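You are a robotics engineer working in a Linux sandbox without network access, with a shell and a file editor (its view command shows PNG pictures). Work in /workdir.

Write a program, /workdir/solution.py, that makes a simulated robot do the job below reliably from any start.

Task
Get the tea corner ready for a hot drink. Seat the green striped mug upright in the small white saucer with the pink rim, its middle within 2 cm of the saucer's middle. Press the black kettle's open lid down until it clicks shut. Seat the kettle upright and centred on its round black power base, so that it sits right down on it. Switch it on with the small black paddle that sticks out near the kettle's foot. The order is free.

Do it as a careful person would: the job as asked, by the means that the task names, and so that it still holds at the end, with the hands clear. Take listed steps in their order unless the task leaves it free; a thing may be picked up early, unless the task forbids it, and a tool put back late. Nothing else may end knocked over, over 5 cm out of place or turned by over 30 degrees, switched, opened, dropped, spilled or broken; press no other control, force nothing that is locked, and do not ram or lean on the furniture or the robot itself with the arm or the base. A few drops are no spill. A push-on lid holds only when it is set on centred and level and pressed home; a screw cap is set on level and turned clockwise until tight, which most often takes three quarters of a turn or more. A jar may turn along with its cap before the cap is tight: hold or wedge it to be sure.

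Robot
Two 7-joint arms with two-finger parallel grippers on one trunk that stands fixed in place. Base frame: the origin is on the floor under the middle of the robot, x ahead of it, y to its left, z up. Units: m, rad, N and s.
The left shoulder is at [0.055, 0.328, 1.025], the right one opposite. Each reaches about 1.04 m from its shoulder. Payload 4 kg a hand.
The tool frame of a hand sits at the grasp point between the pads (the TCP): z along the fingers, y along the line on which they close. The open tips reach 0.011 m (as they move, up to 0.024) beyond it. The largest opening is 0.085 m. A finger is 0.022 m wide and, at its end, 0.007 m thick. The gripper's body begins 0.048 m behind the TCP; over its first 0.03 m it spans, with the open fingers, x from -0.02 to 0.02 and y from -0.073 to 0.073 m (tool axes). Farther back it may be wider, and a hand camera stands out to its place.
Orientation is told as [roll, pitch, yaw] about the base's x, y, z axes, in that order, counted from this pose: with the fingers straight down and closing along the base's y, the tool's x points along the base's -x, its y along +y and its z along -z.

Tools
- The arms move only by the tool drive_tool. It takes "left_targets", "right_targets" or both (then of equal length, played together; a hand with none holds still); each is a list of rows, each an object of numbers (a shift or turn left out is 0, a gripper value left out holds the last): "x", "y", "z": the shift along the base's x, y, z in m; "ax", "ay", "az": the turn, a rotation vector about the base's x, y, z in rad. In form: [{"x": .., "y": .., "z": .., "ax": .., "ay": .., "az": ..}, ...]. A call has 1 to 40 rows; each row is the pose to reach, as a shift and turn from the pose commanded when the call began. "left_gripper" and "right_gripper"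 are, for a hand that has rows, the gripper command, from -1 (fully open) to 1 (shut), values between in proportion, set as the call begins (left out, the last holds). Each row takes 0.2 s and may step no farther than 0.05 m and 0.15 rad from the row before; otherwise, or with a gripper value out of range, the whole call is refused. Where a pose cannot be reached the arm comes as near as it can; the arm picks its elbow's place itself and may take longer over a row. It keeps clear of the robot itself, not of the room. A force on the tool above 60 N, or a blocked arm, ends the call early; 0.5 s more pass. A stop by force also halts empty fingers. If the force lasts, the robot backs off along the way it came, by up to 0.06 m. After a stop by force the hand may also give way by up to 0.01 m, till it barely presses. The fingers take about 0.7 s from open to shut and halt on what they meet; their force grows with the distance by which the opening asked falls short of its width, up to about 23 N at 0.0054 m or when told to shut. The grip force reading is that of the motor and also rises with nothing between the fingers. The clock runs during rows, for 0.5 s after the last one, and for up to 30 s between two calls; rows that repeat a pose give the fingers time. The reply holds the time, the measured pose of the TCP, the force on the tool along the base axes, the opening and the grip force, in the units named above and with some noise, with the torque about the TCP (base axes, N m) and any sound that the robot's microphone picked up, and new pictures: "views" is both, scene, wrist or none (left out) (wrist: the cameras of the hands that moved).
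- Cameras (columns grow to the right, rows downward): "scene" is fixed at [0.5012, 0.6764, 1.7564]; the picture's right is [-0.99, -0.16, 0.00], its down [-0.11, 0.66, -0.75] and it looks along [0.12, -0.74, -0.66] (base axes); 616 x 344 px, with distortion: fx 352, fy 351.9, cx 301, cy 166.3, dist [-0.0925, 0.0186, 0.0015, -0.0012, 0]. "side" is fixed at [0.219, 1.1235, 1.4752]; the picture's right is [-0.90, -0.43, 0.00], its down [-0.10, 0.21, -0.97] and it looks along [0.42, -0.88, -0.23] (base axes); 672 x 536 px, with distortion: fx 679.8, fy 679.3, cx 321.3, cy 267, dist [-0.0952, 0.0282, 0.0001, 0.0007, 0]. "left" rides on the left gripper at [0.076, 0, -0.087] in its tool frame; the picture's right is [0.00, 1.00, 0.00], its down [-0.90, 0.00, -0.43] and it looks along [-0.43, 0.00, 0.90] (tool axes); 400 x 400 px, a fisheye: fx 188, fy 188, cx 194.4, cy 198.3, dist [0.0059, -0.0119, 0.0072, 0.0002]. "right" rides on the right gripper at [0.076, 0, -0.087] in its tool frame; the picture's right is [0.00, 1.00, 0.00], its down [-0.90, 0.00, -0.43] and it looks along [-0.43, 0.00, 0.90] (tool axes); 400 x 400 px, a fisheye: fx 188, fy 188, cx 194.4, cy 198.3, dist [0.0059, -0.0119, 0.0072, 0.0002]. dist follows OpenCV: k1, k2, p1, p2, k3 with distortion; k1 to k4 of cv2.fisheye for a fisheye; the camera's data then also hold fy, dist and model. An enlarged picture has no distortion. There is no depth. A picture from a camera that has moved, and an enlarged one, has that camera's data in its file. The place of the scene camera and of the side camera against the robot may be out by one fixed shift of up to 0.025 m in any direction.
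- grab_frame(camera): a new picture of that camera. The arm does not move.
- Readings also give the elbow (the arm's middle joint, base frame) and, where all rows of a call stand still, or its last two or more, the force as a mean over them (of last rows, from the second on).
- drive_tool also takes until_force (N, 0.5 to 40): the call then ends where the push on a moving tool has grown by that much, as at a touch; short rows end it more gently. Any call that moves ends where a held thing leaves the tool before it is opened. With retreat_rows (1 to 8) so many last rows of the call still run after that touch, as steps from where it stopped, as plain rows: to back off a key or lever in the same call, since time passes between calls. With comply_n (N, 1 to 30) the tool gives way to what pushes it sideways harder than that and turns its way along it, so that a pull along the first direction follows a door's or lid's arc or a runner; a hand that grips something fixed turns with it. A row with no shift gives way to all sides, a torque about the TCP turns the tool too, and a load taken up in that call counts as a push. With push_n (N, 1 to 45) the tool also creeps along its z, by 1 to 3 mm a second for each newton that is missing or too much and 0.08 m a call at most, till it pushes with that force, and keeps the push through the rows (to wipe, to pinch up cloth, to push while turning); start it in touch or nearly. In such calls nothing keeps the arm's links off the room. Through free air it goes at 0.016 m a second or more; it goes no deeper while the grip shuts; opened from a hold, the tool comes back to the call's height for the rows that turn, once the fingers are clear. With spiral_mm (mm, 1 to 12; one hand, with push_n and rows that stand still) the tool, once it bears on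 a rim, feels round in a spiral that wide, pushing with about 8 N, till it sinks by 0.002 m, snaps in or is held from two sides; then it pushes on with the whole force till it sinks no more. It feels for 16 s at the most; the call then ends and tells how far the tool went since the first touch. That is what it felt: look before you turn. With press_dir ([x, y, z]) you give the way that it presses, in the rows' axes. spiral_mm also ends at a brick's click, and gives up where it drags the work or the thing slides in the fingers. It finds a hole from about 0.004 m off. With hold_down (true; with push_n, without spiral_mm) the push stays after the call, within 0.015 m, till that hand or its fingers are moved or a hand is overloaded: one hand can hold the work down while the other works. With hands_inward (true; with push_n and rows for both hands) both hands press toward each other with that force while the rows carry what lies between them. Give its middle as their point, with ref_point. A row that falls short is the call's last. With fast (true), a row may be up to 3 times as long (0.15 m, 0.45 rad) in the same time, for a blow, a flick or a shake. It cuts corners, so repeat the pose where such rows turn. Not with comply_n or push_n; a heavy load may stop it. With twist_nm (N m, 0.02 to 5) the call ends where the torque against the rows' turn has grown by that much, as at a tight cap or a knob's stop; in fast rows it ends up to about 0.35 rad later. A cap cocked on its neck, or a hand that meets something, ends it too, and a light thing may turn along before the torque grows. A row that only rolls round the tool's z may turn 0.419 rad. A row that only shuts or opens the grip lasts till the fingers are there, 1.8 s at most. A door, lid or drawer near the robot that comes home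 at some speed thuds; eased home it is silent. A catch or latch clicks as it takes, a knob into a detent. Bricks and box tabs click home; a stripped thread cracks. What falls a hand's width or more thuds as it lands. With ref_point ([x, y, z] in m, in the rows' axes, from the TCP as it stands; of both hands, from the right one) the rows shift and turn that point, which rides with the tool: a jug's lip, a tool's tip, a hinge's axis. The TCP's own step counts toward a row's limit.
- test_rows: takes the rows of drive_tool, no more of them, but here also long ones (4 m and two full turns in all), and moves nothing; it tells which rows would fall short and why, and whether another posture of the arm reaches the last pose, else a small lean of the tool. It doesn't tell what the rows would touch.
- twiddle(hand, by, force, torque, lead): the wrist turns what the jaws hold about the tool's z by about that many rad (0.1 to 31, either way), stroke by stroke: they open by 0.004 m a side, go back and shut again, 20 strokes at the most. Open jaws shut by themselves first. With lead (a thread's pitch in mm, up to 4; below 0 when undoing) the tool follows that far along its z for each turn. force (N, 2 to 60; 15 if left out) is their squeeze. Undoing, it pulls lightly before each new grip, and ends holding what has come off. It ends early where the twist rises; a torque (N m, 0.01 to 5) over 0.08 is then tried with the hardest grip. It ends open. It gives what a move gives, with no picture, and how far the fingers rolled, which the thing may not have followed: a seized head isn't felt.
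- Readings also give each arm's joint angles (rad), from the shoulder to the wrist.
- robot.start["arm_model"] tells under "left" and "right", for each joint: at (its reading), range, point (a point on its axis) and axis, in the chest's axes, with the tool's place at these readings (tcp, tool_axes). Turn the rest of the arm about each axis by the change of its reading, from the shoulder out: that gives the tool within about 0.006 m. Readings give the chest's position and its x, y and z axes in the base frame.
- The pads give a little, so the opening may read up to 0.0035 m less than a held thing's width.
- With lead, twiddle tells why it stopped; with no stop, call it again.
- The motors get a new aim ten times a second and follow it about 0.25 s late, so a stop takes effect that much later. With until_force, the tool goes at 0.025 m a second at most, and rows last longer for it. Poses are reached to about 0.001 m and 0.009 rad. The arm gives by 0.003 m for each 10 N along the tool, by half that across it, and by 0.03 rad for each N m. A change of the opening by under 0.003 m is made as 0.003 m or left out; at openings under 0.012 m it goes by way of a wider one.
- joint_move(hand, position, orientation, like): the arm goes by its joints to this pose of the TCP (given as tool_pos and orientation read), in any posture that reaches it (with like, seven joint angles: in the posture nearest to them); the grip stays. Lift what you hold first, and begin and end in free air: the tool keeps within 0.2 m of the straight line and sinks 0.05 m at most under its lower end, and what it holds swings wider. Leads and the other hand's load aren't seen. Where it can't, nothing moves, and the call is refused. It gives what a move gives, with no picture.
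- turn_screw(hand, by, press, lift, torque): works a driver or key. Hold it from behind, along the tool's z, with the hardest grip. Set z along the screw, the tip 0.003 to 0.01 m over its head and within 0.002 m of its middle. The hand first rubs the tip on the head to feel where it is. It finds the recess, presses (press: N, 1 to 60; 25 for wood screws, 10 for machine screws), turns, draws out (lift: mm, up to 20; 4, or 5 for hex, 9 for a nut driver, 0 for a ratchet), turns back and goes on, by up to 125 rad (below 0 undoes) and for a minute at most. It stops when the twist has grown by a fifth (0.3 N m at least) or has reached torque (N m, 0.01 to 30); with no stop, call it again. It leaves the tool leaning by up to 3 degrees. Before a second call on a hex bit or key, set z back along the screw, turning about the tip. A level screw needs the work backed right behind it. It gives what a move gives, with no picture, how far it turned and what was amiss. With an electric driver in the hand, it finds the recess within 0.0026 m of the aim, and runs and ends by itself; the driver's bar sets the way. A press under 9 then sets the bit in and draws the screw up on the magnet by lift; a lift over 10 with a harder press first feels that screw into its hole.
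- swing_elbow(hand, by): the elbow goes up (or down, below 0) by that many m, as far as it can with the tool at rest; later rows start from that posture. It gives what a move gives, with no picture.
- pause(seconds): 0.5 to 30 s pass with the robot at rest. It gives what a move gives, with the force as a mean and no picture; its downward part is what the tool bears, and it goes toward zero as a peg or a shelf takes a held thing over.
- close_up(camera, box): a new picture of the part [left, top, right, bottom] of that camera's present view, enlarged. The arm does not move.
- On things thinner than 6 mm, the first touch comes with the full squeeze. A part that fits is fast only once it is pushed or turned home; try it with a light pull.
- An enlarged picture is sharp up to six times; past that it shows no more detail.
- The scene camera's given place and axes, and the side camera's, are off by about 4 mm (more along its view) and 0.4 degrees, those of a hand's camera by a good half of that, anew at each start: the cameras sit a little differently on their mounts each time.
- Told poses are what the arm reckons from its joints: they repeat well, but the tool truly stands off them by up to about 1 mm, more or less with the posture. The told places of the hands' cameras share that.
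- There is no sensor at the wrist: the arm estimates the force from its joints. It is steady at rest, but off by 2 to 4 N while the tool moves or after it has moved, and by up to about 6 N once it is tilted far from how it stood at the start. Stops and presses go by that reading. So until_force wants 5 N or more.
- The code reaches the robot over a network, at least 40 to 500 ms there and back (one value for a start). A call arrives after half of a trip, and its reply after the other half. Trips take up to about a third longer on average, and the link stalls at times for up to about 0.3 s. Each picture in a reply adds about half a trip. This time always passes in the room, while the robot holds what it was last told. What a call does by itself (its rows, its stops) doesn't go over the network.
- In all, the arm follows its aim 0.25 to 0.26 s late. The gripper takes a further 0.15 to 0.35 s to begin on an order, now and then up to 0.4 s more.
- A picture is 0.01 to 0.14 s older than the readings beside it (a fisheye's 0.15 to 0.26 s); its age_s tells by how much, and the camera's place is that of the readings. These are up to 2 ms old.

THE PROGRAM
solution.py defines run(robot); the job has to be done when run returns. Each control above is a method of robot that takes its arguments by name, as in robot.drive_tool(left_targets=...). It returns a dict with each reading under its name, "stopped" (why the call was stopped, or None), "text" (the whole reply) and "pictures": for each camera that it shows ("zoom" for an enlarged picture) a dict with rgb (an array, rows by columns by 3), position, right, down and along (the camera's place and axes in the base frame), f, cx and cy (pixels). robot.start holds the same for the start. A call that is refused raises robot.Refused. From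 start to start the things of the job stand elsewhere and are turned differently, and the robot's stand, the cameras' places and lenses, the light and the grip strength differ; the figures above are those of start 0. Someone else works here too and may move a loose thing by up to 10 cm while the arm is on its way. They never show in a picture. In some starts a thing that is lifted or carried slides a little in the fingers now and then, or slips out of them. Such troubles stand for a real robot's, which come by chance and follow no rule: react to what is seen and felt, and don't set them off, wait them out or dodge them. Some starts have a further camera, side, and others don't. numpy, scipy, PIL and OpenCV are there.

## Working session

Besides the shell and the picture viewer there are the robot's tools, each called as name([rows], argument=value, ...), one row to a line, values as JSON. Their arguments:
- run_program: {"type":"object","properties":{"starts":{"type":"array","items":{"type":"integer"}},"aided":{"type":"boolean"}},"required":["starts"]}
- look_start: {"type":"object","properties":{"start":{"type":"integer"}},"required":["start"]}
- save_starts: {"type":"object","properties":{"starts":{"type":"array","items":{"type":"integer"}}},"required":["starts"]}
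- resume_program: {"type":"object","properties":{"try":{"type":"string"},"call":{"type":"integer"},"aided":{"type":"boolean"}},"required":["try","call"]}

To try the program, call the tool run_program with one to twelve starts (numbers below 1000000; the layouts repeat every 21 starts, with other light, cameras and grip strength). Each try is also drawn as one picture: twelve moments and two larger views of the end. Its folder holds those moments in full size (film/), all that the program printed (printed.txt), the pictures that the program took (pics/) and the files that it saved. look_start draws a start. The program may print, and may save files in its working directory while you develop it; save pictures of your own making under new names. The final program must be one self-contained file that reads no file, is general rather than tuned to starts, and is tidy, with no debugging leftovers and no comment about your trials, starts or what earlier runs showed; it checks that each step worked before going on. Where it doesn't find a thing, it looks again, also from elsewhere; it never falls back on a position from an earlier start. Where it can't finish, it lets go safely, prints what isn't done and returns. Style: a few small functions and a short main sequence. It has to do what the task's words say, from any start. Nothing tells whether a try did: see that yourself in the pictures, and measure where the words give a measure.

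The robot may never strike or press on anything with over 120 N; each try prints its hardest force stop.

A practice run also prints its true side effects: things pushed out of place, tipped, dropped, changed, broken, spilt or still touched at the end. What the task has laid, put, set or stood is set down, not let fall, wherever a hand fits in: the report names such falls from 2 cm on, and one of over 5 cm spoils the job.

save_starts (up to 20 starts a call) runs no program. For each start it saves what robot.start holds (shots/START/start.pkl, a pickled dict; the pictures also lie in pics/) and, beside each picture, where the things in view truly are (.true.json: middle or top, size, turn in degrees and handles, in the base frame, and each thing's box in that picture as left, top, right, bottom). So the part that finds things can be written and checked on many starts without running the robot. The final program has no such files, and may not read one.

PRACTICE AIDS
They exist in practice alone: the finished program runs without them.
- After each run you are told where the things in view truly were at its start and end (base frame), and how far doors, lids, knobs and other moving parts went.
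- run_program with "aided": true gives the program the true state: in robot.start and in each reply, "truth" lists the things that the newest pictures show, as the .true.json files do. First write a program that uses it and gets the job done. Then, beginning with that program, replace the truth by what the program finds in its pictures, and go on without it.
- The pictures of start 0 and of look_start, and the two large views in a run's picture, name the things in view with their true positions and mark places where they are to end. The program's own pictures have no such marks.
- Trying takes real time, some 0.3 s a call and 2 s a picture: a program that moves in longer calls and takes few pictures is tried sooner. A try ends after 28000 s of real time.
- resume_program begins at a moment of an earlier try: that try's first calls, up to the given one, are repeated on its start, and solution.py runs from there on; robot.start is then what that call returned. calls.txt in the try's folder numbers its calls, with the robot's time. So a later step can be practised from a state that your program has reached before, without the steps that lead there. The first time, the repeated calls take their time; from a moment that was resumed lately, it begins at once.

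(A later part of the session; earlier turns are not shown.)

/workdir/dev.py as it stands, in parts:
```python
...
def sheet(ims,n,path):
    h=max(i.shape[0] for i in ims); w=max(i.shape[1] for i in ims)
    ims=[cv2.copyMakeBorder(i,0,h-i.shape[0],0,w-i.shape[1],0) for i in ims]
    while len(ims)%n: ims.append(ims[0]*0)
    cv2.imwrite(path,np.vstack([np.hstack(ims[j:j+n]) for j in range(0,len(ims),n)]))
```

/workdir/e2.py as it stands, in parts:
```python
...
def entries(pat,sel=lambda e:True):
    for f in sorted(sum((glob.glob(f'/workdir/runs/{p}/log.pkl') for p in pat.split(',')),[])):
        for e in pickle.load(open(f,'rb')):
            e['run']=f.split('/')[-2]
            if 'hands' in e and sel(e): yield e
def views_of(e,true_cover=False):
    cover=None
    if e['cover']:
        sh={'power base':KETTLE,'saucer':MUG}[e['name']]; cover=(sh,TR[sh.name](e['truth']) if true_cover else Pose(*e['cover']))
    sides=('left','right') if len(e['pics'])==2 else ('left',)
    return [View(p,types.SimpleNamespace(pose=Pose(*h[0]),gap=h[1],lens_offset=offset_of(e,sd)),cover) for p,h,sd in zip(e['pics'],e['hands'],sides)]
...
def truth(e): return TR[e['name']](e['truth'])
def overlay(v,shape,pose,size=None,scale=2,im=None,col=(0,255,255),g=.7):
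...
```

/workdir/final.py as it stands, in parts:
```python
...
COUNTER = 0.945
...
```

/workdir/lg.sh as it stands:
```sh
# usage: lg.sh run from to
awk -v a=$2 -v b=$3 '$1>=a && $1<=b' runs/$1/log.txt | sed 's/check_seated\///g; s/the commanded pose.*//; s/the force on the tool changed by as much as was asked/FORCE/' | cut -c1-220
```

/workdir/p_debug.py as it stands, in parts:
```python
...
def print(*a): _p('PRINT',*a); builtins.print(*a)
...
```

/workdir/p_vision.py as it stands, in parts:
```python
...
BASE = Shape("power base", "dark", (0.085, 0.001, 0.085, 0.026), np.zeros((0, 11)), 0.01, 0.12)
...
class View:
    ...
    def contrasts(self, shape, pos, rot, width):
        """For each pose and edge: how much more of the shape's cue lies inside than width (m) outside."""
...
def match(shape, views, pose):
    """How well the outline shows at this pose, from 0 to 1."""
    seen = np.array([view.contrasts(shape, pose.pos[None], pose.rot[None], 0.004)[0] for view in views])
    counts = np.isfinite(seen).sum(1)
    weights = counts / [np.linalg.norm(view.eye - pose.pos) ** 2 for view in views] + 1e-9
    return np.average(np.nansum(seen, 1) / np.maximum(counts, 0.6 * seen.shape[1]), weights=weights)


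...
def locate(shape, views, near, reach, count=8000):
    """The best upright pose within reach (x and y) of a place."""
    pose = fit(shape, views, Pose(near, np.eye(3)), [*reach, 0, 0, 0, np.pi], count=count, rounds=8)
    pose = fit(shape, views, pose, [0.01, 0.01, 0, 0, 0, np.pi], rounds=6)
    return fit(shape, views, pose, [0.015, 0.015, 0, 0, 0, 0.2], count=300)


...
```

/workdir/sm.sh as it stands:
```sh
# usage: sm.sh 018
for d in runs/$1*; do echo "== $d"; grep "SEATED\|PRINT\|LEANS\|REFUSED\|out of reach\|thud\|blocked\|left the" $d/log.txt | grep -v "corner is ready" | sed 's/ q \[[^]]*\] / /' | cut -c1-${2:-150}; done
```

run_program(starts=[163,184,205,226,247,268], aided=true)

```text
start 163: the program ran to its end; ended at 603 s after 485 calls; force stops 0; side effects: none; picture: runs/045_start163/film.png
truly, at the start (base frame, m): green mug middle [0.794, 0.398, 0.993], turned 180.0 degrees; rose saucer middle [0.857, 0.19, 0.955], turned 30.0 degrees; kettle lid middle [0.624, -0.019, 1.209], turned to 81.9 degrees (shut 0.0, open 82.0); kettle middle [0.641, -0.004, 1.047], turned -139.0 degrees; kettle base top [0.776, -0.26, 0.962], turned 12.0 degrees; kettle switch middle [0.562, 0.051, 0.967], turned to -0.0 degrees (shut 0.0, open 14.0); kettle base middle [0.776, -0.26, 0.956], turned 82.0 degrees
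truly, at the end (base frame, m): green mug middle [0.842, 0.201, 1.0], turned 145.0 degrees; rose saucer middle [0.857, 0.19, 0.955], turned 30.0 degrees; kettle lid middle [0.813, -0.254, 1.17], turned to -0.0 degrees (shut 0.0, open 82.0); kettle middle [0.795, -0.272, 1.063], turned -133.0 degrees; kettle base top [0.813, -0.249, 0.962], turned -18.0 degrees; kettle switch middle [0.712, -0.226, 0.974], turned to 14.0 degrees (shut 0.0, open 14.0)
truly, parts that move: kettle lid turns from 0 (shut) to 82 (open) degrees: 81.9 at the start, -0 to 81.9 on the way, -0 at the end; kettle switch turns from 0 (shut) to 14 (open) degrees: -0 at the start, -0 to 14 on the way, 14 at the end; pull-out table slides from 0 (shut) to 340 (open) mm: 0 at the start, 0 to 0 on the way, 0 at the end; odds drawer slides from 0 (shut) to 350 (open) mm: 0 at the start, 0 to 0 on the way, 0 at the end; egg cup drawer slides from 0 (shut) to 350 (open) mm: 0 at the start, 0 to 0 on the way, 0 at the end; tea box lid turns from 0 (shut) to 92 (open) degrees: -0 at the start, -0 to -0 on the way, -0 at the end; bread bin lid turns from 0 (shut) to 78 (open) degrees: -0 at the start, -0 to -0 on the way, -0 at the end; cutlery drawer slides from 0 (shut) to 350 (open) mm: 0 at the start, 0 to 0 on the way, 0 at the end
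Seat the kettle on its base: the kettle could not be centred over the base.
Seat the kettle on its base: the kettle could not be centred over the base.
The tea corner is ready.

start 184: the program ran to its end; ended at 348 s after 211 calls; force stops 0; side effects: none; picture: runs/045_start184/film.png
truly, at the start (base frame, m): green mug middle [0.794, 0.398, 0.993], turned 180.0 degrees; rose saucer middle [0.857, 0.19, 0.955], turned 30.0 degrees; kettle lid middle [0.624, -0.019, 1.209], turned to 81.9 degrees (shut 0.0, open 82.0); kettle middle [0.641, -0.004, 1.047], turned -139.0 degrees; kettle base top [0.776, -0.26, 0.962], turned 12.0 degrees; kettle switch middle [0.562, 0.051, 0.967], turned to -0.0 degrees (shut 0.0, open 14.0); kettle base middle [0.776, -0.26, 0.956], turned 82.0 degrees
truly, at the end (base frame, m): green mug middle [0.841, 0.201, 1.0], turned 145.0 degrees; rose saucer middle [0.856, 0.191, 0.955], turned 31.0 degrees; kettle lid middle [0.805, -0.262, 1.17], turned to -0.0 degrees (shut 0.0, open 82.0); kettle middle [0.787, -0.28, 1.063], turned -133.0 degrees; kettle base top [0.805, -0.256, 0.962], turned -9.0 degrees; kettle switch middle [0.703, -0.235, 0.974], turned to 14.0 degrees (shut 0.0, open 14.0)
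truly, parts that move: kettle lid turns from 0 (shut) to 82 (open) degrees: 81.9 at the start, -0 to 81.9 on the way, -0 at the end; kettle switch turns from 0 (shut) to 14 (open) degrees: -0 at the start, -0 to 14 on the way, 14 at the end; pull-out table slides from 0 (shut) to 340 (open) mm: 0 at the start, 0 to 0 on the way, 0 at the end; odds drawer slides from 0 (shut) to 350 (open) mm: 0 at the start, 0 to 0 on the way, 0 at the end; egg cup drawer slides from 0 (shut) to 350 (open) mm: 0 at the start, 0 to 0 on the way, 0 at the end; tea box lid turns from 0 (shut) to 92 (open) degrees: -0 at the start, -0 to -0 on the way, -0 at the end; bread bin lid turns from 0 (shut) to 78 (open) degrees: -0 at the start, -0 to -0 on the way, -0 at the end; cutlery drawer slides from 0 (shut) to 350 (open) mm: 0 at the start, 0 to 0 on the way, 0 at the end
The tea corner is ready.

start 205: the program ran to its end; ended at 866 s after 530 calls; force stops 0; side effects: green mug tipped; picture: runs/045_start205/film.png
truly, at the start (base frame, m): green mug middle [0.794, 0.398, 0.993], turned 180.0 degrees; rose saucer middle [0.857, 0.19, 0.955], turned 30.0 degrees; kettle lid middle [0.624, -0.019, 1.209], turned to 81.9 degrees (shut 0.0, open 82.0); kettle middle [0.641, -0.004, 1.047], turned -139.0 degrees; kettle base top [0.776, -0.26, 0.962], turned 12.0 degrees; kettle switch middle [0.562, 0.051, 0.967], turned to -0.0 degrees (shut 0.0, open 14.0); kettle base middle [0.776, -0.26, 0.956], turned 82.0 degrees
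truly, at the end (base frame, m): green mug middle [0.838, 0.339, 0.974], turned 180.0 degrees; rose saucer middle [0.863, 0.178, 0.955], turned 35.0 degrees; kettle lid middle [0.806, -0.262, 1.17], turned to -0.0 degrees (shut 0.0, open 82.0); kettle middle [0.789, -0.28, 1.063], turned -133.0 degrees; kettle base top [0.806, -0.255, 0.962], turned -10.0 degrees; kettle switch middle [0.705, -0.235, 0.974], turned to 14.0 degrees (shut 0.0, open 14.0)
truly, parts that move: kettle lid turns from 0 (shut) to 82 (open) degrees: 81.9 at the start, -0 to 81.9 on the way, -0 at the end; kettle switch turns from 0 (shut) to 14 (open) degrees: -0 at the start, -0 to 14 on the way, 14 at the end; pull-out table slides from 0 (shut) to 340 (open) mm: 0 at the start, 0 to 0 on the way, 0 at the end; strip lamp switch turns from 0 (shut) to 18 (open) degrees: 0 at the start, 0 to 0 on the way, 0 at the end; odds drawer slides from 0 (shut) to 350 (open) mm: 0 at the start, 0 to 0 on the way, 0 at the end; egg cup drawer slides from 0 (shut) to 350 (open) mm: 0 at the start, 0 to 0 on the way, 0 at the end; tea box lid turns from 0 (shut) to 92 (open) degrees: -0 at the start, -0 to -0 on the way, -0 at the end; bread bin lid turns from 0 (shut) to 78 (open) degrees: -0 at the start, -0 to -0 on the way, -0 at the end
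Seat the mug in the saucer: the left hand was held up (stopped in row 5 (left hand): the held thing left the tool; the commanded pose is now the measured one).
Seat the mug in the saucer: the mug can't be found.
Seat the mug in the saucer: the mug can't be found.
Seat the mug in the saucer: the mug can't be found.
Seat the mug in the saucer: the mug can't be found.
Not done: Seat the mug in the saucer.

start 226: the program ran to its end; ended at 265 s after 191 calls; force stops 0; side effects: none; picture: runs/045_start226/film.png
truly, at the start (base frame, m): green mug middle [0.794, 0.398, 0.993], turned 180.0 degrees; rose saucer middle [0.857, 0.19, 0.955], turned 30.0 degrees; kettle lid middle [0.624, -0.019, 1.209], turned to 81.9 degrees (shut 0.0, open 82.0); kettle middle [0.641, -0.004, 1.047], turned -139.0 degrees; kettle base top [0.776, -0.26, 0.962], turned 12.0 degrees; kettle switch middle [0.562, 0.051, 0.967], turned to -0.0 degrees (shut 0.0, open 14.0); kettle base middle [0.776, -0.26, 0.956], turned 82.0 degrees
truly, at the end (base frame, m): green mug middle [0.842, 0.201, 1.0], turned 145.0 degrees; rose saucer middle [0.857, 0.19, 0.955], turned 31.0 degrees; kettle lid middle [0.805, -0.261, 1.17], turned to -0.0 degrees (shut 0.0, open 82.0); kettle middle [0.787, -0.279, 1.063], turned -132.0 degrees; kettle base top [0.805, -0.255, 0.962], turned -10.0 degrees; kettle switch middle [0.703, -0.235, 0.974], turned to 14.0 degrees (shut 0.0, open 14.0)
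truly, parts that move: kettle lid turns from 0 (shut) to 82 (open) degrees: 81.9 at the start, -0 to 81.9 on the way, -0 at the end; kettle switch turns from 0 (shut) to 14 (open) degrees: -0 at the start, -0 to 14 on the way, 14 at the end; pull-out table slides from 0 (shut) to 340 (open) mm: 0 at the start, 0 to 0 on the way, 0 at the end; strip lamp switch turns from 0 (shut) to 18 (open) degrees: 0 at the start, 0 to 0 on the way, 0 at the end; odds drawer slides from 0 (shut) to 350 (open) mm: 0 at the start, 0 to 0 on the way, 0 at the end; egg cup drawer slides from 0 (shut) to 350 (open) mm: 0 at the start, 0 to 0 on the way, 0 at the end; tea box lid turns from 0 (shut) to 92 (open) degrees: -0 at the start, -0 to -0 on the way, -0 at the end; bread bin lid turns from 0 (shut) to 78 (open) degrees: -0 at the start, -0 to -0 on the way, -0 at the end
The tea corner is ready.

start 247: the program ran to its end; ended at 354 s after 195 calls; force stops 0; side effects: none; picture: runs/045_start247/film.png
truly, at the start (base frame, m): green mug middle [0.794, 0.398, 0.993], turned 180.0 degrees; rose saucer middle [0.857, 0.19, 0.955], turned 30.0 degrees; kettle lid middle [0.624, -0.019, 1.209], turned to 81.9 degrees (shut 0.0, open 82.0); kettle middle [0.641, -0.004, 1.047], turned -139.0 degrees; kettle base top [0.776, -0.26, 0.962], turned 12.0 degrees; kettle switch middle [0.562, 0.051, 0.967], turned to -0.0 degrees (shut 0.0, open 14.0); kettle base middle [0.776, -0.26, 0.956], turned 82.0 degrees
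truly, at the end (base frame, m): green mug middle [0.842, 0.2, 1.0], turned 146.0 degrees; rose saucer middle [0.857, 0.19, 0.955], turned 30.0 degrees; kettle lid middle [0.806, -0.262, 1.17], turned to -0.0 degrees (shut 0.0, open 82.0); kettle middle [0.788, -0.28, 1.063], turned -133.0 degrees; kettle base top [0.805, -0.255, 0.962], turned -10.0 degrees; kettle switch middle [0.705, -0.234, 0.974], turned to 14.0 degrees (shut 0.0, open 14.0)
truly, parts that move: kettle lid turns from 0 (shut) to 82 (open) degrees: 81.9 at the start, -0 to 81.9 on the way, -0 at the end; kettle switch turns from 0 (shut) to 14 (open) degrees: -0 at the start, -0 to 14 on the way, 14 at the end; pull-out table slides from 0 (shut) to 340 (open) mm: 0 at the start, 0 to 0 on the way, 0 at the end; odds drawer slides from 0 (shut) to 350 (open) mm: 0 at the start, 0 to 0 on the way, 0 at the end; egg cup drawer slides from 0 (shut) to 350 (open) mm: 0 at the start, 0 to 0 on the way, 0 at the end; tea box lid turns from 0 (shut) to 92 (open) degrees: -0 at the start, -0 to -0 on the way, -0 at the end; bread bin lid turns from 0 (shut) to 78 (open) degrees: -0 at the start, -0 to -0 on the way, -0 at the end; cutlery drawer slides from 0 (shut) to 350 (open) mm: 0 at the start, 0 to 0 on the way, 0 at the end
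The tea corner is ready.

start 268: the program ran to its end; ended at 291 s after 217 calls; force stops 0; side effects: none; picture: runs/045_start268/film.png
truly, at the start (base frame, m): green mug middle [0.794, 0.398, 0.993], turned 180.0 degrees; rose saucer middle [0.857, 0.19, 0.955], turned 30.0 degrees; kettle lid middle [0.624, -0.019, 1.209], turned to 81.9 degrees (shut 0.0, open 82.0); kettle middle [0.641, -0.004, 1.047], turned -139.0 degrees; kettle base top [0.776, -0.26, 0.962], turned 12.0 degrees; kettle switch middle [0.562, 0.051, 0.967], turned to -0.0 degrees (shut 0.0, open 14.0); kettle base middle [0.776, -0.26, 0.956], turned 82.0 degrees
truly, at the end (base frame, m): green mug middle [0.852, 0.208, 1.0], turned 105.0 degrees; rose saucer middle [0.857, 0.19, 0.955], turned 31.0 degrees; kettle lid middle [0.804, -0.262, 1.17], turned to -0.0 degrees (shut 0.0, open 82.0); kettle middle [0.787, -0.281, 1.063], turned -131.0 degrees; kettle base top [0.805, -0.256, 0.962], turned -9.0 degrees; kettle switch middle [0.702, -0.238, 0.974], turned to 14.0 degrees (shut 0.0, open 14.0)
truly, parts that move: kettle lid turns from 0 (shut) to 82 (open) degrees: 81.9 at the start, -0 to 81.9 on the way, -0 at the end; kettle switch turns from 0 (shut) to 14 (open) degrees: -0 at the start, -0 to 14 on the way, 14 at the end; pull-out table slides from 0 (shut) to 340 (open) mm: 0 at the start, 0 to 0 on the way, 0 at the end; strip lamp switch turns from 0 (shut) to 18 (open) degrees: 0 at the start, 0 to 0 on the way, 0 at the end; odds drawer slides from 0 (shut) to 350 (open) mm: 0 at the start, 0 to 0 on the way, 0 at the end; egg cup drawer slides from 0 (shut) to 350 (open) mm: 0 at the start, 0 to 0 on the way, 0 at the end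; tea box lid turns from 0 (shut) to 92 (open) degrees: -0 at the start, -0 to -0 on the way, -0 at the end; bread bin lid turns from 0 (shut) to 78 (open) degrees: -0 at the start, -0 to -0 on the way, -0 at the end
Seat the mug in the saucer: the mug slid down in the fingers.
The tea corner is ready.
```

```bash
cd /workdir && sh sm.sh 045 | grep -v LEANS; sh lg.sh 045_start163 120 215 | sed 's/ q \[[^]]*\] / /' | cut -c1-180 | grep -v " travel "
```

```text
== runs/045_start163
174 PRINT Seat the kettle on its base: the kettle could not be centred over the base.
312 PRINT Seat the kettle on its base: the kettle could not be centred over the base.
448   SEATED kettle off 6.7 lean 0.0 TRUE off 2.5 z 16.0 lean 0.0
553   SEATED mug off 0.8 lean 0.0 TRUE off 1.9 z 7.0 lean 0.0
== runs/045_start184
190   SEATED kettle off 7.1 lean 0.0 TRUE off 3.3 z 16.0 lean 0.0
293   SEATED mug off 1.2 lean 0.0 TRUE off 2.5 z 7.0 lean 0.0
== runs/045_start205
181   SEATED kettle off 6.5 lean 0.0 TRUE off 4.7 z 16.0 lean 0.0
263 #175 l d carry [0.849 0.249 1.079] F [ 1. -1.  0.] gap 0.0632 ['stopped in row 5 (left hand): the held thing left the tool; the commanded pose is 
263 PRINT Seat the mug in the saucer: the left hand was held up (stopped in row 5 (left hand): the held thing left the tool; the commanded pose is now
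312 #205 l d travel [0.712 0.268 1.225] F [2. 0. 1.] gap 0.0853 ['left hand out of reach, approached as far as the arm can: row 4 (row 4: joint 4 at i
421 PRINT Seat the mug in the saucer: the mug can't be found.
543 PRINT Seat the mug in the saucer: the mug can't be found.
593 #369 l d travel [0.709 0.271 1.232] F [ 1. -1.  1.] gap 0.0853 ['left hand out of reach, approached as far as the arm can: row 4 (row 4: joint 4 a
644 REFUSED joint_move  it found no way there; nothing moved
692 PRINT Seat the mug in the saucer: the mug can't be found.
809 PRINT Seat the mug in the saucer: the mug can't be found.
866 PRINT Not done: Seat the mug in the saucer.
== runs/045_start226
151   SEATED kettle off 8.8 lean 0.0 TRUE off 2.8 z 16.0 lean 0.0
219   SEATED mug off 0.3 lean 0.0 TRUE off 1.9 z 7.0 lean 0.0
== runs/045_start247
200   SEATED kettle off 7.5 lean 0.0 TRUE off 4.7 z 16.0 lean 0.0
292   SEATED mug off 1.0 lean 0.0 TRUE off 2.5 z 7.0 lean 0.0
== runs/045_start268
141   SEATED kettle off 5.2 lean 0.0 TRUE off 3.3 z 16.0 lean 0.0
152 REFUSED joint_move  it found no way there; nothing moved
181 PRINT Seat the mug in the saucer: the mug slid down in the fingers.
240   SEATED mug off 0.9 lean 0.0 TRUE off 1.8 z 7.0 lean 0.0
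124   V held #74 kettle [ 0.719 -0.368  0.986] yaw -133 lean 0.4 M0.51 0.74z 0.28 ERR [ 2. -1. -1.] [-1. -1.  0.] BASE {'top': [0.776, -0.26, 0.962], 'yaw': 12.0}
124   V spot near #76 power base [ 0.776 -0.251  0.945] yaw 124 lean 0.0 M0.77 0.77z 0.00z ERR [-0.  9.  0.]
127 #77 r d carry [ 0.644 -0.437  1.102] F [ -3.  -0. -16.] gap 0.0375 
127   V held #79 kettle [ 0.719 -0.35   0.975] yaw -130 lean 0.5 M0.48 0.70z 0.24 ERR [ 1. -0. -1.] [-0. -0. -1.] BASE {'top': [0.776, -0.26, 0.962], 'yaw': 12.0}
127   V spot near #81 power base [ 0.774 -0.252  0.945] yaw 109 lean 0.0 M0.71 0.71z 0.00z ERR [-2.  8.  0.]
131 #82 r d carry [ 0.678 -0.402  1.103] F [  0.  -0. -15.] gap 0.0375 
131   V held #84 kettle [ 0.753 -0.314  0.977] yaw -130 lean 0.5 M0.52 0.73z 0.27 ERR [ 2.  1. -0.] [ 0. -1. -0.] BASE {'top': [0.776, -0.26, 0.962], 'yaw': 12.0}
131   V spot near #86 power base [ 0.773 -0.256  0.945] yaw -118 lean 0.0 M0.74 0.74z 0.00z ERR [-3.  4.  0.]
135 #87 r d carry [ 0.706 -0.378  1.103] F [ -1.   0. -15.] gap 0.0375 
135   V held #89 kettle [ 0.784 -0.295  0.975] yaw -131 lean 1.1 M0.47 0.67z 0.26 ERR [ 3. -1. -1.] [-1. -1. -0.] BASE {'top': [0.79, -0.26, 0.962], 'yaw': 3.0}
135   V spot near #91 power base [ 0.79  -0.256  0.945] yaw -141 lean 0.0 M0.76 0.76z 0.00z ERR [-0.  4.  0.]
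138 #92 r d carry [ 0.716 -0.346  1.102] F [  0.  -1. -14.] gap 0.0375 
138   V held #94 kettle [ 0.805 -0.267  0.978] yaw -134 lean 3.3 M0.45 0.64z 0.22 ERR [1. 3. 1.] [ 0. -1.  1.] BASE {'top': [0.801, -0.257, 0.962], 'yaw': -7.0}
138   V spot near #96 power base [ 0.801 -0.251  0.945] yaw 120 lean 0.0 M0.67 0.67z 0.00z ERR [0. 6. 0.]
142 #97 r d carry [ 0.725 -0.338  1.103] F [ -1.   1. -16.] gap 0.0375 
142   V held #99 kettle [ 0.811 -0.259  0.976] yaw -134 lean 1.9 M0.45 0.62z 0.23 ERR [1. 3. 0.] [ 0. -1.  1.] BASE {'top': [0.804, -0.255, 0.962], 'yaw': -10.0}
142   V spot near #101 power base [ 0.803 -0.252  0.945] yaw 50 lean 0.0 M0.63 0.63z 0.00z ERR [-1.  3.  0.]
146 #102 r d carry [ 0.727 -0.339  1.101] F [ -2.  -1. -14.] gap 0.0380 
146   V held #104 kettle [ 0.808 -0.257  0.972] yaw -132 lean 1.0 M0.46 0.63z 0.25 ERR [2. 4. 1.] [ 1. -1.  1.] BASE {'top': [0.804, -0.255, 0.962], 'yaw': -10.0}
146   V spot near #106 power base [ 0.805 -0.249  0.945] yaw 74 lean 0.0 M0.70 0.70z 0.00z ERR [1. 6. 0.]
149 #107 r d carry [ 0.728 -0.336  1.102] F [ -2.   1. -16.] gap 0.0384 
149   V held #109 kettle [ 0.808 -0.256  0.971] yaw -132 lean 1.4 M0.46 0.62z 0.26 ERR [ 2.  1. -1.] [-0. -1.  1.] BASE {'top': [0.805, -0.254, 0.962], 'yaw': -10.0}
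149   V spot near #111 power base [ 0.804 -0.247  0.945] yaw -25 lean 0.0 M0.60 0.68z -0.00z ERR [-1.  7.  0.]
153 #112 r d carry [ 0.728 -0.334  1.102] F [ -0.  -1. -16.] gap 0.0384 
153   V held #114 kettle [ 0.809 -0.25   0.975] yaw -132 lean 1.1 M0.44 0.59z 0.22 ERR [1. 3. 1.] [ 0. -1.  1.] BASE {'top': [0.806, -0.253, 0.962], 'yaw': -12.0}
153   V spot near #116 power base [ 0.813 -0.263  0.945] yaw 6 lean 0.0 M0.22 0.28z 0.14z ERR [  7. -10.   0.]
153   V spot wide #118 power base [ 0.905 -0.261  0.945] yaw -21 lean 0.0 M0.19 0.13 0.25 ERR [99. -8.  0.]
153   V spot near #120 power base [ 0.901 -0.26   0.945] yaw 53 lean 0.0 M0.24 0.19z 0.27z ERR [95. -7.  0.]
160 #121 r d carry [ 0.734 -0.336  1.184] F [  1.   3. -14.] gap 0.0375 
160   V held #123 kettle [ 0.796 -0.241  1.053] yaw -128 lean 4.9 M0.55 0.73z 0.23 ERR [ 5. -2. -2.] [-0. -0. -2.] BASE {'top': [0.81, -0.25, 0.962], 'yaw': -16.0}
160   V spot near #125 power base [ 0.81  -0.244  0.945] yaw 180 lean 0.0 M0.63 0.72z -0.02z ERR [-0.  6.  0.]
165 #126 r d carry [ 0.734 -0.331  1.106] F [ -1.   1. -14.] gap 0.0380 
165   V held #128 kettle [ 0.798 -0.24   0.973] yaw -127 lean 3.7 M0.50 0.72z 0.18 ERR [ 3. -1. -3.] [ 0.  1. -2.] BASE {'top': [0.81, -0.25, 0.962], 'yaw': -16.0}
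165   V spot near #130 power base [ 0.808 -0.238  0.945] yaw -123 lean 0.0 M0.57 0.72z -0.02z ERR [-2. 12.  0.]
165   V spot wide #132 power base [ 0.889 -0.269  0.945] yaw -139 lean 0.0 M0.19 0.15 0.21 ERR [ 79. -19.   0.]
165   V spot near #134 power base [ 0.873 -0.268  0.945] yaw -124 lean 0.0 M0.20 0.14z 0.23z ERR [ 63. -18.   0.]
170 #135 r d carry [ 0.73  -0.324  1.104] F [ -2.   1. -15.] gap 0.0380 
170   V held #137 kettle [ 0.8   -0.24   0.969] yaw -128 lean 2.6 M0.51 0.76z 0.16 ERR [ 0. -7. -8.] [-2.  2. -2.] BASE {'top': [0.81, -0.25, 0.962], 'yaw': -16.0}
170   V spot near #139 power base [ 0.808 -0.238  0.945] yaw -79 lean 0.0 M0.68 0.68z 0.00z ERR [-2. 12.  0.]
174 #140 r d carry [ 0.73  -0.324  1.103] F [ -0.   1. -15.] gap 0.0384 
174 PRINT Seat the kettle on its base: the kettle could not be centred over the base.
176 #141 r d clear_hands [ 0.73  -0.328  1.086] F [ -0.  -0. -13.] gap 0.0375 ["stopped in row 9 (right hand): FORCE; 
180 #142 r d let_go [ 0.731 -0.328  1.085] F [-1.  2. -3.] gap 0.0621 
182 #143 r d let_go [ 0.638 -0.274  1.11 ] F [-0. -1. -1.] gap 0.0621 
199 STEP seat_kettle
199   V find near #151 kettle [ 0.804 -0.239  0.961] yaw -130 lean 0.0 M0.56 0.77z 0.43z ERR [  1. -11.  -7.] [-6.  2. -4.]
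199   V LEANS #151 kettle [ 0.8   -0.225  0.966] yaw -125 lean 6.0 M0.59 0.67z 0.54z ERR [-3.  2. -3.] [0. 1. 0.]
199   V find wide #153 kettle [ 0.804 -0.237  0.961] yaw -130 lean 0.0 M0.55 0.75 0.42 ERR [  1. -10.  -7.] [-6.  2. -5.]
199   V find near #155 kettle [ 0.804 -0.239  0.961] yaw -130 lean 0.0 M0.57 0.77z 0.43z ERR [  1. -12.  -7.] [-6.  2. -4.]
199   V LEANS #155 kettle [ 0.8   -0.226  0.964] yaw -126 lean 5.6 M0.59 0.67z 0.54z ERR [-3.  1. -5.] [-0.  2.  0.]
199   V spot near #157 power base [ 0.806 -0.252  0.945] yaw -154 lean 0.0 M0.68 0.37z 0.81z ERR [-4. -2.  0.]
```

```bash
cd /workdir && grep -n "STEP" runs/045_start205/log.txt | head; awk '/STEP seat_mug/{n++} n==1' runs/045_start205/log.txt | sed 's/ q \[[^]]*\] / /' | cut -c1-200 | head -50
```

```text
8:26 STEP shut_lid
30:71 STEP seat_kettle
104:205 STEP seat_mug
147:279 STEP seat_mug
228:438 STEP seat_mug
295:561 STEP seat_mug
375:708 STEP seat_mug
442:826 STEP switch_on
205 STEP seat_mug
205   V find wide #137 mug [0.818 0.399 0.945] yaw 177 lean 0.0 M0.37 0.37 0.34 ERR [3. 1. 0.] [ 0.  0. -3.] tilt 0
205   V find wide #137 mug [ 0.539 -0.022  0.945] yaw 117 lean 0.0 M0.17 0.16 0.17 ERR [-276. -420.    0.] [  0.   0. -63.] tilt 0
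205   V find wide #137 mug [ 0.967 -0.311  0.945] yaw -167 lean 0.0 M0.25 0.02 0.36 ERR [ 152. -709.    0.] [ 0.  0. 13.] tilt 0
205   V find wide #137 mug [ 0.979 -0.308  0.945] yaw 75 lean 0.0 M0.23 0.04 0.31 ERR [ 165. -706.    0.] [  -0.   -0. -105.] tilt 0
205   V find near #139 mug [0.816 0.399 0.945] yaw 179 lean 0.0 M0.65 0.73z 0.38z ERR [2. 1. 0.] [ 0.  0. -1.] tilt 0
205   V find wide #141 saucer [0.48  0.4   0.945] yaw -174 lean 0.0 M0.14 0.16 0.09 ERR [-377.  210.    0.]
205   V find wide #141 saucer [0.863 0.192 0.945] yaw 102 lean 0.0 M0.30 0.39 0.14 ERR [6. 2. 0.]
205   V find wide #141 saucer [ 0.465 -0.025  0.945] yaw 114 lean 0.0 M0.12 0.10 0.14 ERR [-392. -215.    0.]
205   V find wide #141 saucer [ 0.476 -0.346  0.945] yaw -123 lean 0.0 M0.13 0.00 0.16 ERR [-381. -536.    0.]
205   V find near #143 saucer [0.857 0.192 0.945] yaw -148 lean 0.0 M0.76 0.98z 0.38z ERR [-0.  2.  0.]
220 #144 l j travel [0.69  0.393 1.246] F [ 1. -1.  1.] gap 0.0853 
222 #145 l d travel [0.753 0.4   1.089] F [ 2. -2.  2.] gap 0.0853 
222   V approach near #147 mug [0.782 0.393 0.945] yaw -3 lean 0.0 M0.29 0.32 0.05z ERR [-58.  74.   0.] [  0.   0. 177.] tilt 0
222   V approach wide #149 mug [0.84  0.32  0.945] yaw 177 lean 0.0 M0.63 0.67 0.28 ERR [-0.  1.  0.] [ 0.  0. -3.] tilt 0
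222   V approach near #151 mug [0.84  0.319 0.945] yaw 178 lean 0.0 M0.72 0.75z 0.39z ERR [-0.  0.  0.] [ 0.  0. -2.] tilt 0
228 #152 l d approach [0.72  0.4   1.128] F [ 2. -2.  2.] gap 0.0853 
228   V approach/find near #154 mug [0.84  0.319 0.945] yaw 177 lean 0.0 M0.73 0.77z 0.39z ERR [-0. -0.  0.] [ 0.  0. -3.] tilt 0
232 #155 l d travel [0.673 0.395 1.245] F [ 3. -2. -0.] gap 0.0853 
234 #156 l j travel [0.713 0.324 1.246] F [ 0. -0.  1.] gap 0.0853 
236 #157 l d travel [0.776 0.322 1.089] F [ 2. -1.  2.] gap 0.0853 
236   V approach near #159 mug [0.84  0.32  0.945] yaw 180 lean 0.0 M0.85 0.90 0.40z ERR [-0.  1.  0.] [ 0.  0. -0.] tilt 0
241 #160 l d approach [0.803 0.319 1.06 ] F [ 2. -2.  1.] gap 0.0853 
241   V approach near #162 mug [0.84  0.319 0.945] yaw 179 lean 0.0 M0.80 0.83 0.41z ERR [-0.  0.  0.] [ 0.  0. -1.] tilt 0
246 #163 l d seat_mug [0.84  0.319 1.012] F [ 2. -2.  3.] gap 0.0853 
249 #164 l d grasp [0.84  0.319 1.012] F [ 0. -1.  2.] gap 0.0753 
250 #165 l d carry [0.84  0.32  1.049] F [ 2. -1. -2.] gap 0.0753 
250   V held #166 mug [0.84  0.32  0.982] yaw 179 lean 0.0 M0.72 0.72 ERR [-1.  0.  2.] [ 0.  0. -1.] tilt 0 BASE 
256 #167 l d carry [0.839 0.319 1.047] F [ 2. -1. -0.] gap 0.0753 
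256   V spot near #169 saucer [0.858 0.19  0.945] yaw 67 lean 0.0 M0.94 1.00z 0.36z ERR [1. 0. 0.]
256   V held #170 mug [0.841 0.32  0.98 ] yaw 142 lean 0.0 M0.69 0.69 ERR [0. 1. 1.] [ 0.  0. -1.] tilt 0 BASE 
259 #171 l d carry [0.845 0.279 1.048] F [-0. -3. -2.] gap 0.0753 
259   V held #172 mug [0.845 0.279 0.982] yaw 142 lean 0.0 M0.74 0.74 ERR [-0.  1.  1.] [ 0.  0. -1.] tilt 0 BASE 
261 #173 l d carry [0.849 0.25  1.049] F [ 1. -0.  0.] gap 0.0756 
261   V held #174 mug [0.841 0.258 0.947] yaw 142 lean 0.0 M0.61 0.61 ERR [-4.  5. -1.] [0. 0. 0.] tilt 9 BASE 
263 #175 l d carry [0.849 0.249 1.079] F [ 1. -1.  0.] gap 0.0632 ['stopped in row 5 (left hand): the held thing left the tool; the commanded pose is now the measured one']
263 PRINT Seat the mug in the saucer: the left hand was held up (stopped in row 5 (left hand): the held thing left the tool; the commanded pose is now the measured one).
268 #176 l d clear_hands [0.849 0.249 1.019] F [ 3. -1.  2.] gap 0.0000 
270 #177 l d let_go [0.849 0.249 1.019] F [ 3. -1.  2.] gap 0.0239 
272 #178 l d let_go [0.793 0.292 1.104] F [ 2. -2.  3.] gap 0.0239 
274 #179 l d travel [0.736 0.295 1.246] F [ 2. -1.  1.] gap 0.0239 
278 #180 l j travel [0.42  0.45  1.264] F [ 2. -3.  1.] gap 0.0239 
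279 #181 l d travel [0.42  0.45  1.266] F [ 2. -1.  1.] gap 0.0853 
```

View /workdir/runs/045_start205/film.png

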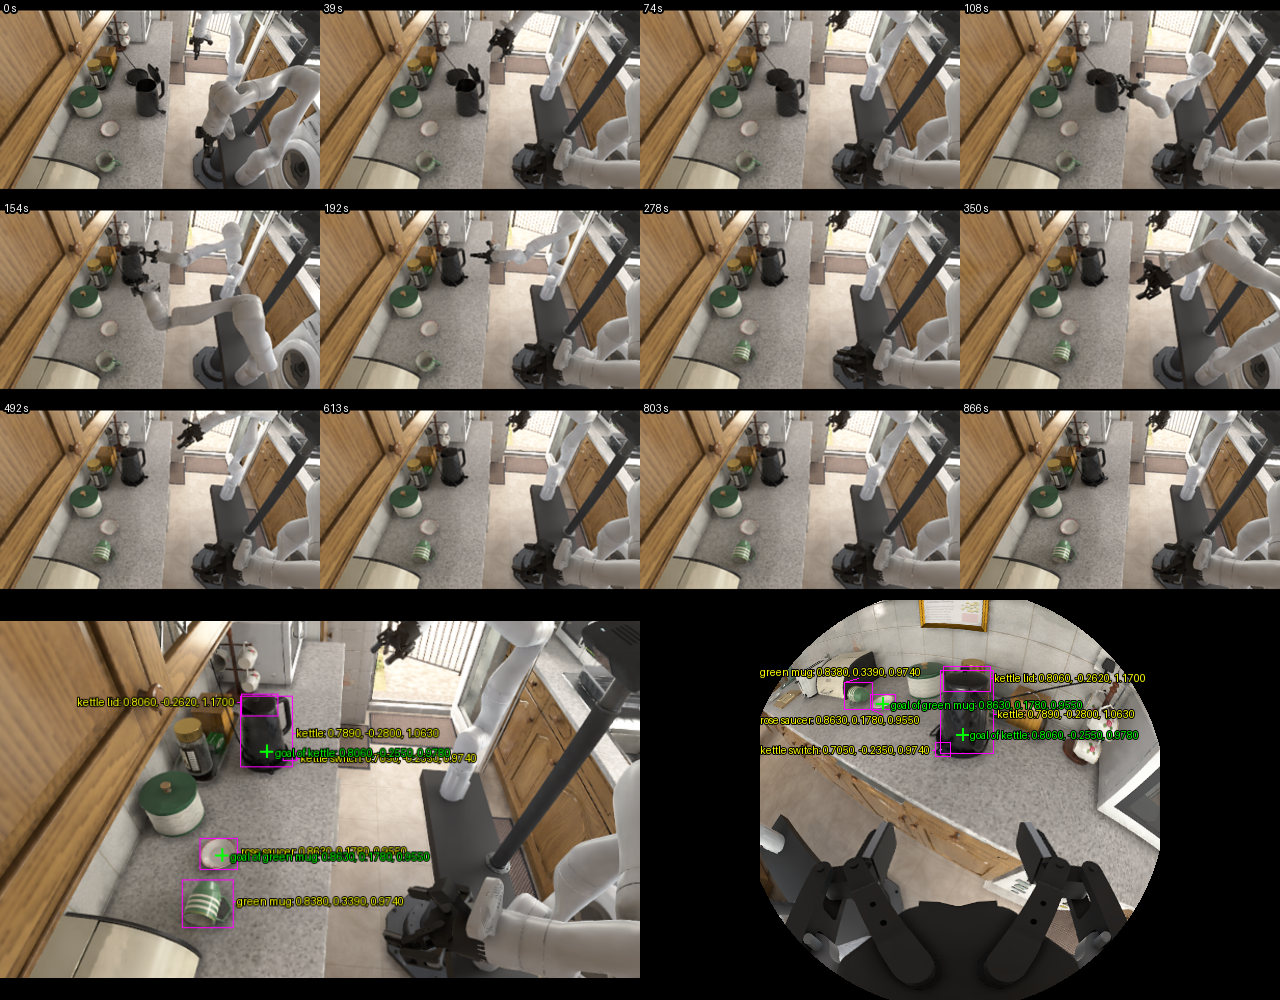

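```bash
cd /workdir && for f in $(grep -l "slid down\|left the tool\|mug slipped" runs/0[2-4]*/log.txt); do echo "== $f"; grep -B5 -A3 "PRINT.*mug.*\(slid down\|left the tool\|slipped\)" $f | sed 's/ q \[[^]]*\] / /' | cut -c1-150; done | head -90; grep -c . /dev/null; grep "mug" runs/0{20,26,27,33,34,43}_*/printed.txt | cut -c1-170
```

```text
== runs/022_start108/log.txt
205 #111 l d carry [0.744 0.278 1.051] F [-0. -1. -4.] gap 0.0753 
205   V spot near #113 saucer [0.802 0.148 0.945] yaw -36 lean 0.0 M0.93 1.00z 0.37z ERR [-0.  2.  0.]
205   V held #114 mug [0.744 0.277 0.981] yaw 145 lean 0.0 M0.73 0.73 ERR [-2.  2.  0.] [ 0.  0. -0.] tilt 0
208 #115 l d carry [0.764 0.231 1.052] F [-1.  1.  2.] gap 0.0759 
208   V held #116 mug [0.769 0.228 0.946] yaw 145 lean 0.0 M0.89 0.89 ERR [-2.  1. -0.] [ 0.  0. -0.] tilt 3
208 PRINT Seat the mug in the saucer: the mug slid down in the fingers.
210 #117 l d clear_hands [0.764 0.23  1.052] F [ 0. -0. -1.] gap 0.0759 ["stopped in row 4 (left hand): the force on the tool changed by as much as wa
212 #118 l d let_go [0.765 0.231 1.052] F [ 1. -0. -2.] gap 0.0853 
214 #119 l d let_go [0.707 0.272 1.136] F [ 1. -0. -1.] gap 0.0853 
== runs/045_start205/log.txt
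259 #171 l d carry [0.845 0.279 1.048] F [-0. -3. -2.] gap 0.0753 
259   V held #172 mug [0.845 0.279 0.982] yaw 142 lean 0.0 M0.74 0.74 ERR [-0.  1.  1.] [ 0.  0. -1.] tilt 0 BASE 
261 #173 l d carry [0.849 0.25  1.049] F [ 1. -0.  0.] gap 0.0756 
261   V held #174 mug [0.841 0.258 0.947] yaw 142 lean 0.0 M0.61 0.61 ERR [-4.  5. -1.] [0. 0. 0.] tilt 9 BASE 
263 #175 l d carry [0.849 0.249 1.079] F [ 1. -1.  0.] gap 0.0632 ['stopped in row 5 (left hand): the held thing left the tool; the commanded pose is 
263 PRINT Seat the mug in the saucer: the left hand was held up (stopped in row 5 (left hand): the held thing left the tool; the commanded pose is now
268 #176 l d clear_hands [0.849 0.249 1.019] F [ 3. -1.  2.] gap 0.0000 
270 #177 l d let_go [0.849 0.249 1.019] F [ 3. -1.  2.] gap 0.0239 
272 #178 l d let_go [0.793 0.292 1.104] F [ 2. -2.  3.] gap 0.0239 
== runs/045_start268/log.txt
173   V approach near #141 mug [0.813 0.399 0.945] yaw -180 lean 0.0 M0.79 0.82 0.36z ERR [-1.  1.  0.] [0. 0. 0.] tilt 0
177 #142 l d seat_mug [0.813 0.398 1.013] F [-1.  0.  2.] gap 0.0852 
179 #143 l d grasp [0.813 0.399 1.013] F [-1.  0.  2.] gap 0.0752 
181 #144 l d carry [0.813 0.399 1.049] F [-1.  0. -4.] gap 0.0756 
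181   V held #145 mug [0.814 0.4   0.961] yaw -180 lean 0.0 M0.81 0.81 ERR [-1.  1.  1.] [ 0.  0. -1.] tilt 0 BASE 
181 PRINT Seat the mug in the saucer: the mug slid down in the fingers.
183 #146 l d clear_hands [0.813 0.399 1.034] F [ 1. -0.  2.] gap 0.0756 ["stopped in row 8 (left hand): the force on the tool changed by as much as wa
185 #147 l d let_go [0.813 0.399 1.034] F [ 1. -0.  2.] gap 0.0852 
188 #148 l d let_go [0.743 0.399 1.118] F [-1.  1.  0.] gap 0.0852 
0
runs/020_start100/printed.txt:Seat the mug in the saucer: the left hand was held up (stopped in row 8 (left hand): the force on the tool changed by as much as was asked; 
runs/020_start100/printed.txt:Seat the mug in the saucer: the left hand was held up (stopped in row 8 (left hand): the force on the tool changed by as much as was asked; 
runs/020_start100/printed.txt:Seat the mug in the saucer: the left hand was held up (stopped in row 8 (left hand): the force on the tool changed by as much as was asked; 
runs/020_start100/printed.txt:Seat the mug in the saucer: the left hand was held up (stopped in row 8 (left hand): the force on the tool changed by as much as was asked; 
runs/020_start100/printed.txt:Not done: Seat the mug in the saucer; Get the kettle right down on its base: it is centred, but leans a little.
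runs/020_start108/printed.txt:Seat the mug in the saucer: the mug can't be found.
runs/020_start108/printed.txt:Seat the mug in the saucer: the mug can't be found.
runs/020_start108/printed.txt:Seat the mug in the saucer: the mug can't be found.
runs/020_start108/printed.txt:Seat the mug in the saucer: the mug can't be found.
runs/020_start108/printed.txt:Not done: Seat the mug in the saucer.
runs/026_start113/printed.txt:Seat the mug in the saucer: the left hand was held up (out of reach).
runs/026_start115/printed.txt:Seat the mug in the saucer: the mug slid down in the fingers.
runs/027_start130/printed.txt:Seat the mug in the saucer: the mug does not stand in the middle of the saucer.
runs/027_start130/printed.txt:Seat the mug in the saucer: the mug does not stand in the middle of the saucer.
runs/027_start130/printed.txt:Seat the mug in the saucer: the mug slid down in the fingers.
runs/027_start130/printed.txt:Seat the mug in the saucer: the mug does not stand in the middle of the saucer.
runs/027_start130/printed.txt:Seat the mug in the saucer: the mug does not stand in the middle of the saucer.
runs/027_start130/printed.txt:Not done: Seat the mug in the saucer.
runs/027_start135/printed.txt:Seat the mug in the saucer: the mug slid down in the fingers.
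runs/033_start142/printed.txt:Seat the mug in the saucer: the mug slid down in the fingers.
runs/034_start151/printed.txt:Seat the mug in the saucer: the mug slid down in the fingers.
runs/043_start169/printed.txt:Seat the mug in the saucer: the mug slid down in the fingers.
runs/043_start169/printed.txt:Seat the mug in the saucer: the mug slid down in the fingers.
```

```bash
cd /workdir && cat > w5.py <<'E'
from e2 import *
es=[e for e in entries('045_start163',lambda e:e['name']=='power base' and e['at'] and 120<e['t']<156)]
print([e['n'] for e in es])
es=[e for e in es if e['n'] in(76,96,106,111,116)]
ims=[]
for e in es:
    vs=views_of(e); t=truth(e); p=locate(BASE,vs,np.r_[e['at'][0][:2],COUNTER],(.03,.03),count=2000)
    print(e['n'],(1000*(p.pos-t.pos)).round(),match(BASE,vs,p),match(BASE,vs,t),[match(BASE,[v],t) for v in vs],[np.isfinite(v.contrasts(BASE,t.pos[None],t.rot[None],.004)).sum() for v in vs])
    im=overlay(vs[0],BASE,t,None,2,col=(0,255,0),g=.6); ims.append(overlay(vs[0],BASE,p,500,2,im,(0,0,255)))
im=overlay(vs[1],BASE,t,None,2,col=(0,255,0),g=.6); ims.append(overlay(vs[1],BASE,p,500,2,im,(0,0,255)))
sheet(ims,3,'v/a.png')
E
python3 w5.py
```

```text
[76, 81, 86, 91, 96, 101, 106, 111, 116, 120]
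76 [0. 9. 0.] 0.7713515417854282 0.6807092939048112 [np.float64(0.6807092939104352), np.float64(0.0)] [np.int64(28), np.int64(0)]
96 [0. 6. 0.] 0.667917796536272 0.50659847258923 [np.float64(0.5065984725952148), np.float64(0.0)] [np.int64(20), np.int64(0)]
106 [1. 6. 0.] 0.7031276702799223 0.4332086254527291 [np.float64(0.5575983723004659), np.float64(-0.020833333643774193)] [np.int64(19), np.int64(2)]
111 [-1.  7.  0.] 0.600358188759073 0.41100057550689 [np.float64(0.5348122616608938), np.float64(-0.020833333643774193)] [np.int64(18), np.int64(2)]
116 [  7. -10.   0.] 0.22074801286879964 0.3821350972415513 [np.float64(0.5965534845987956), np.float64(-0.017539250353972118)] [np.int64(19), np.int64(4)]
```

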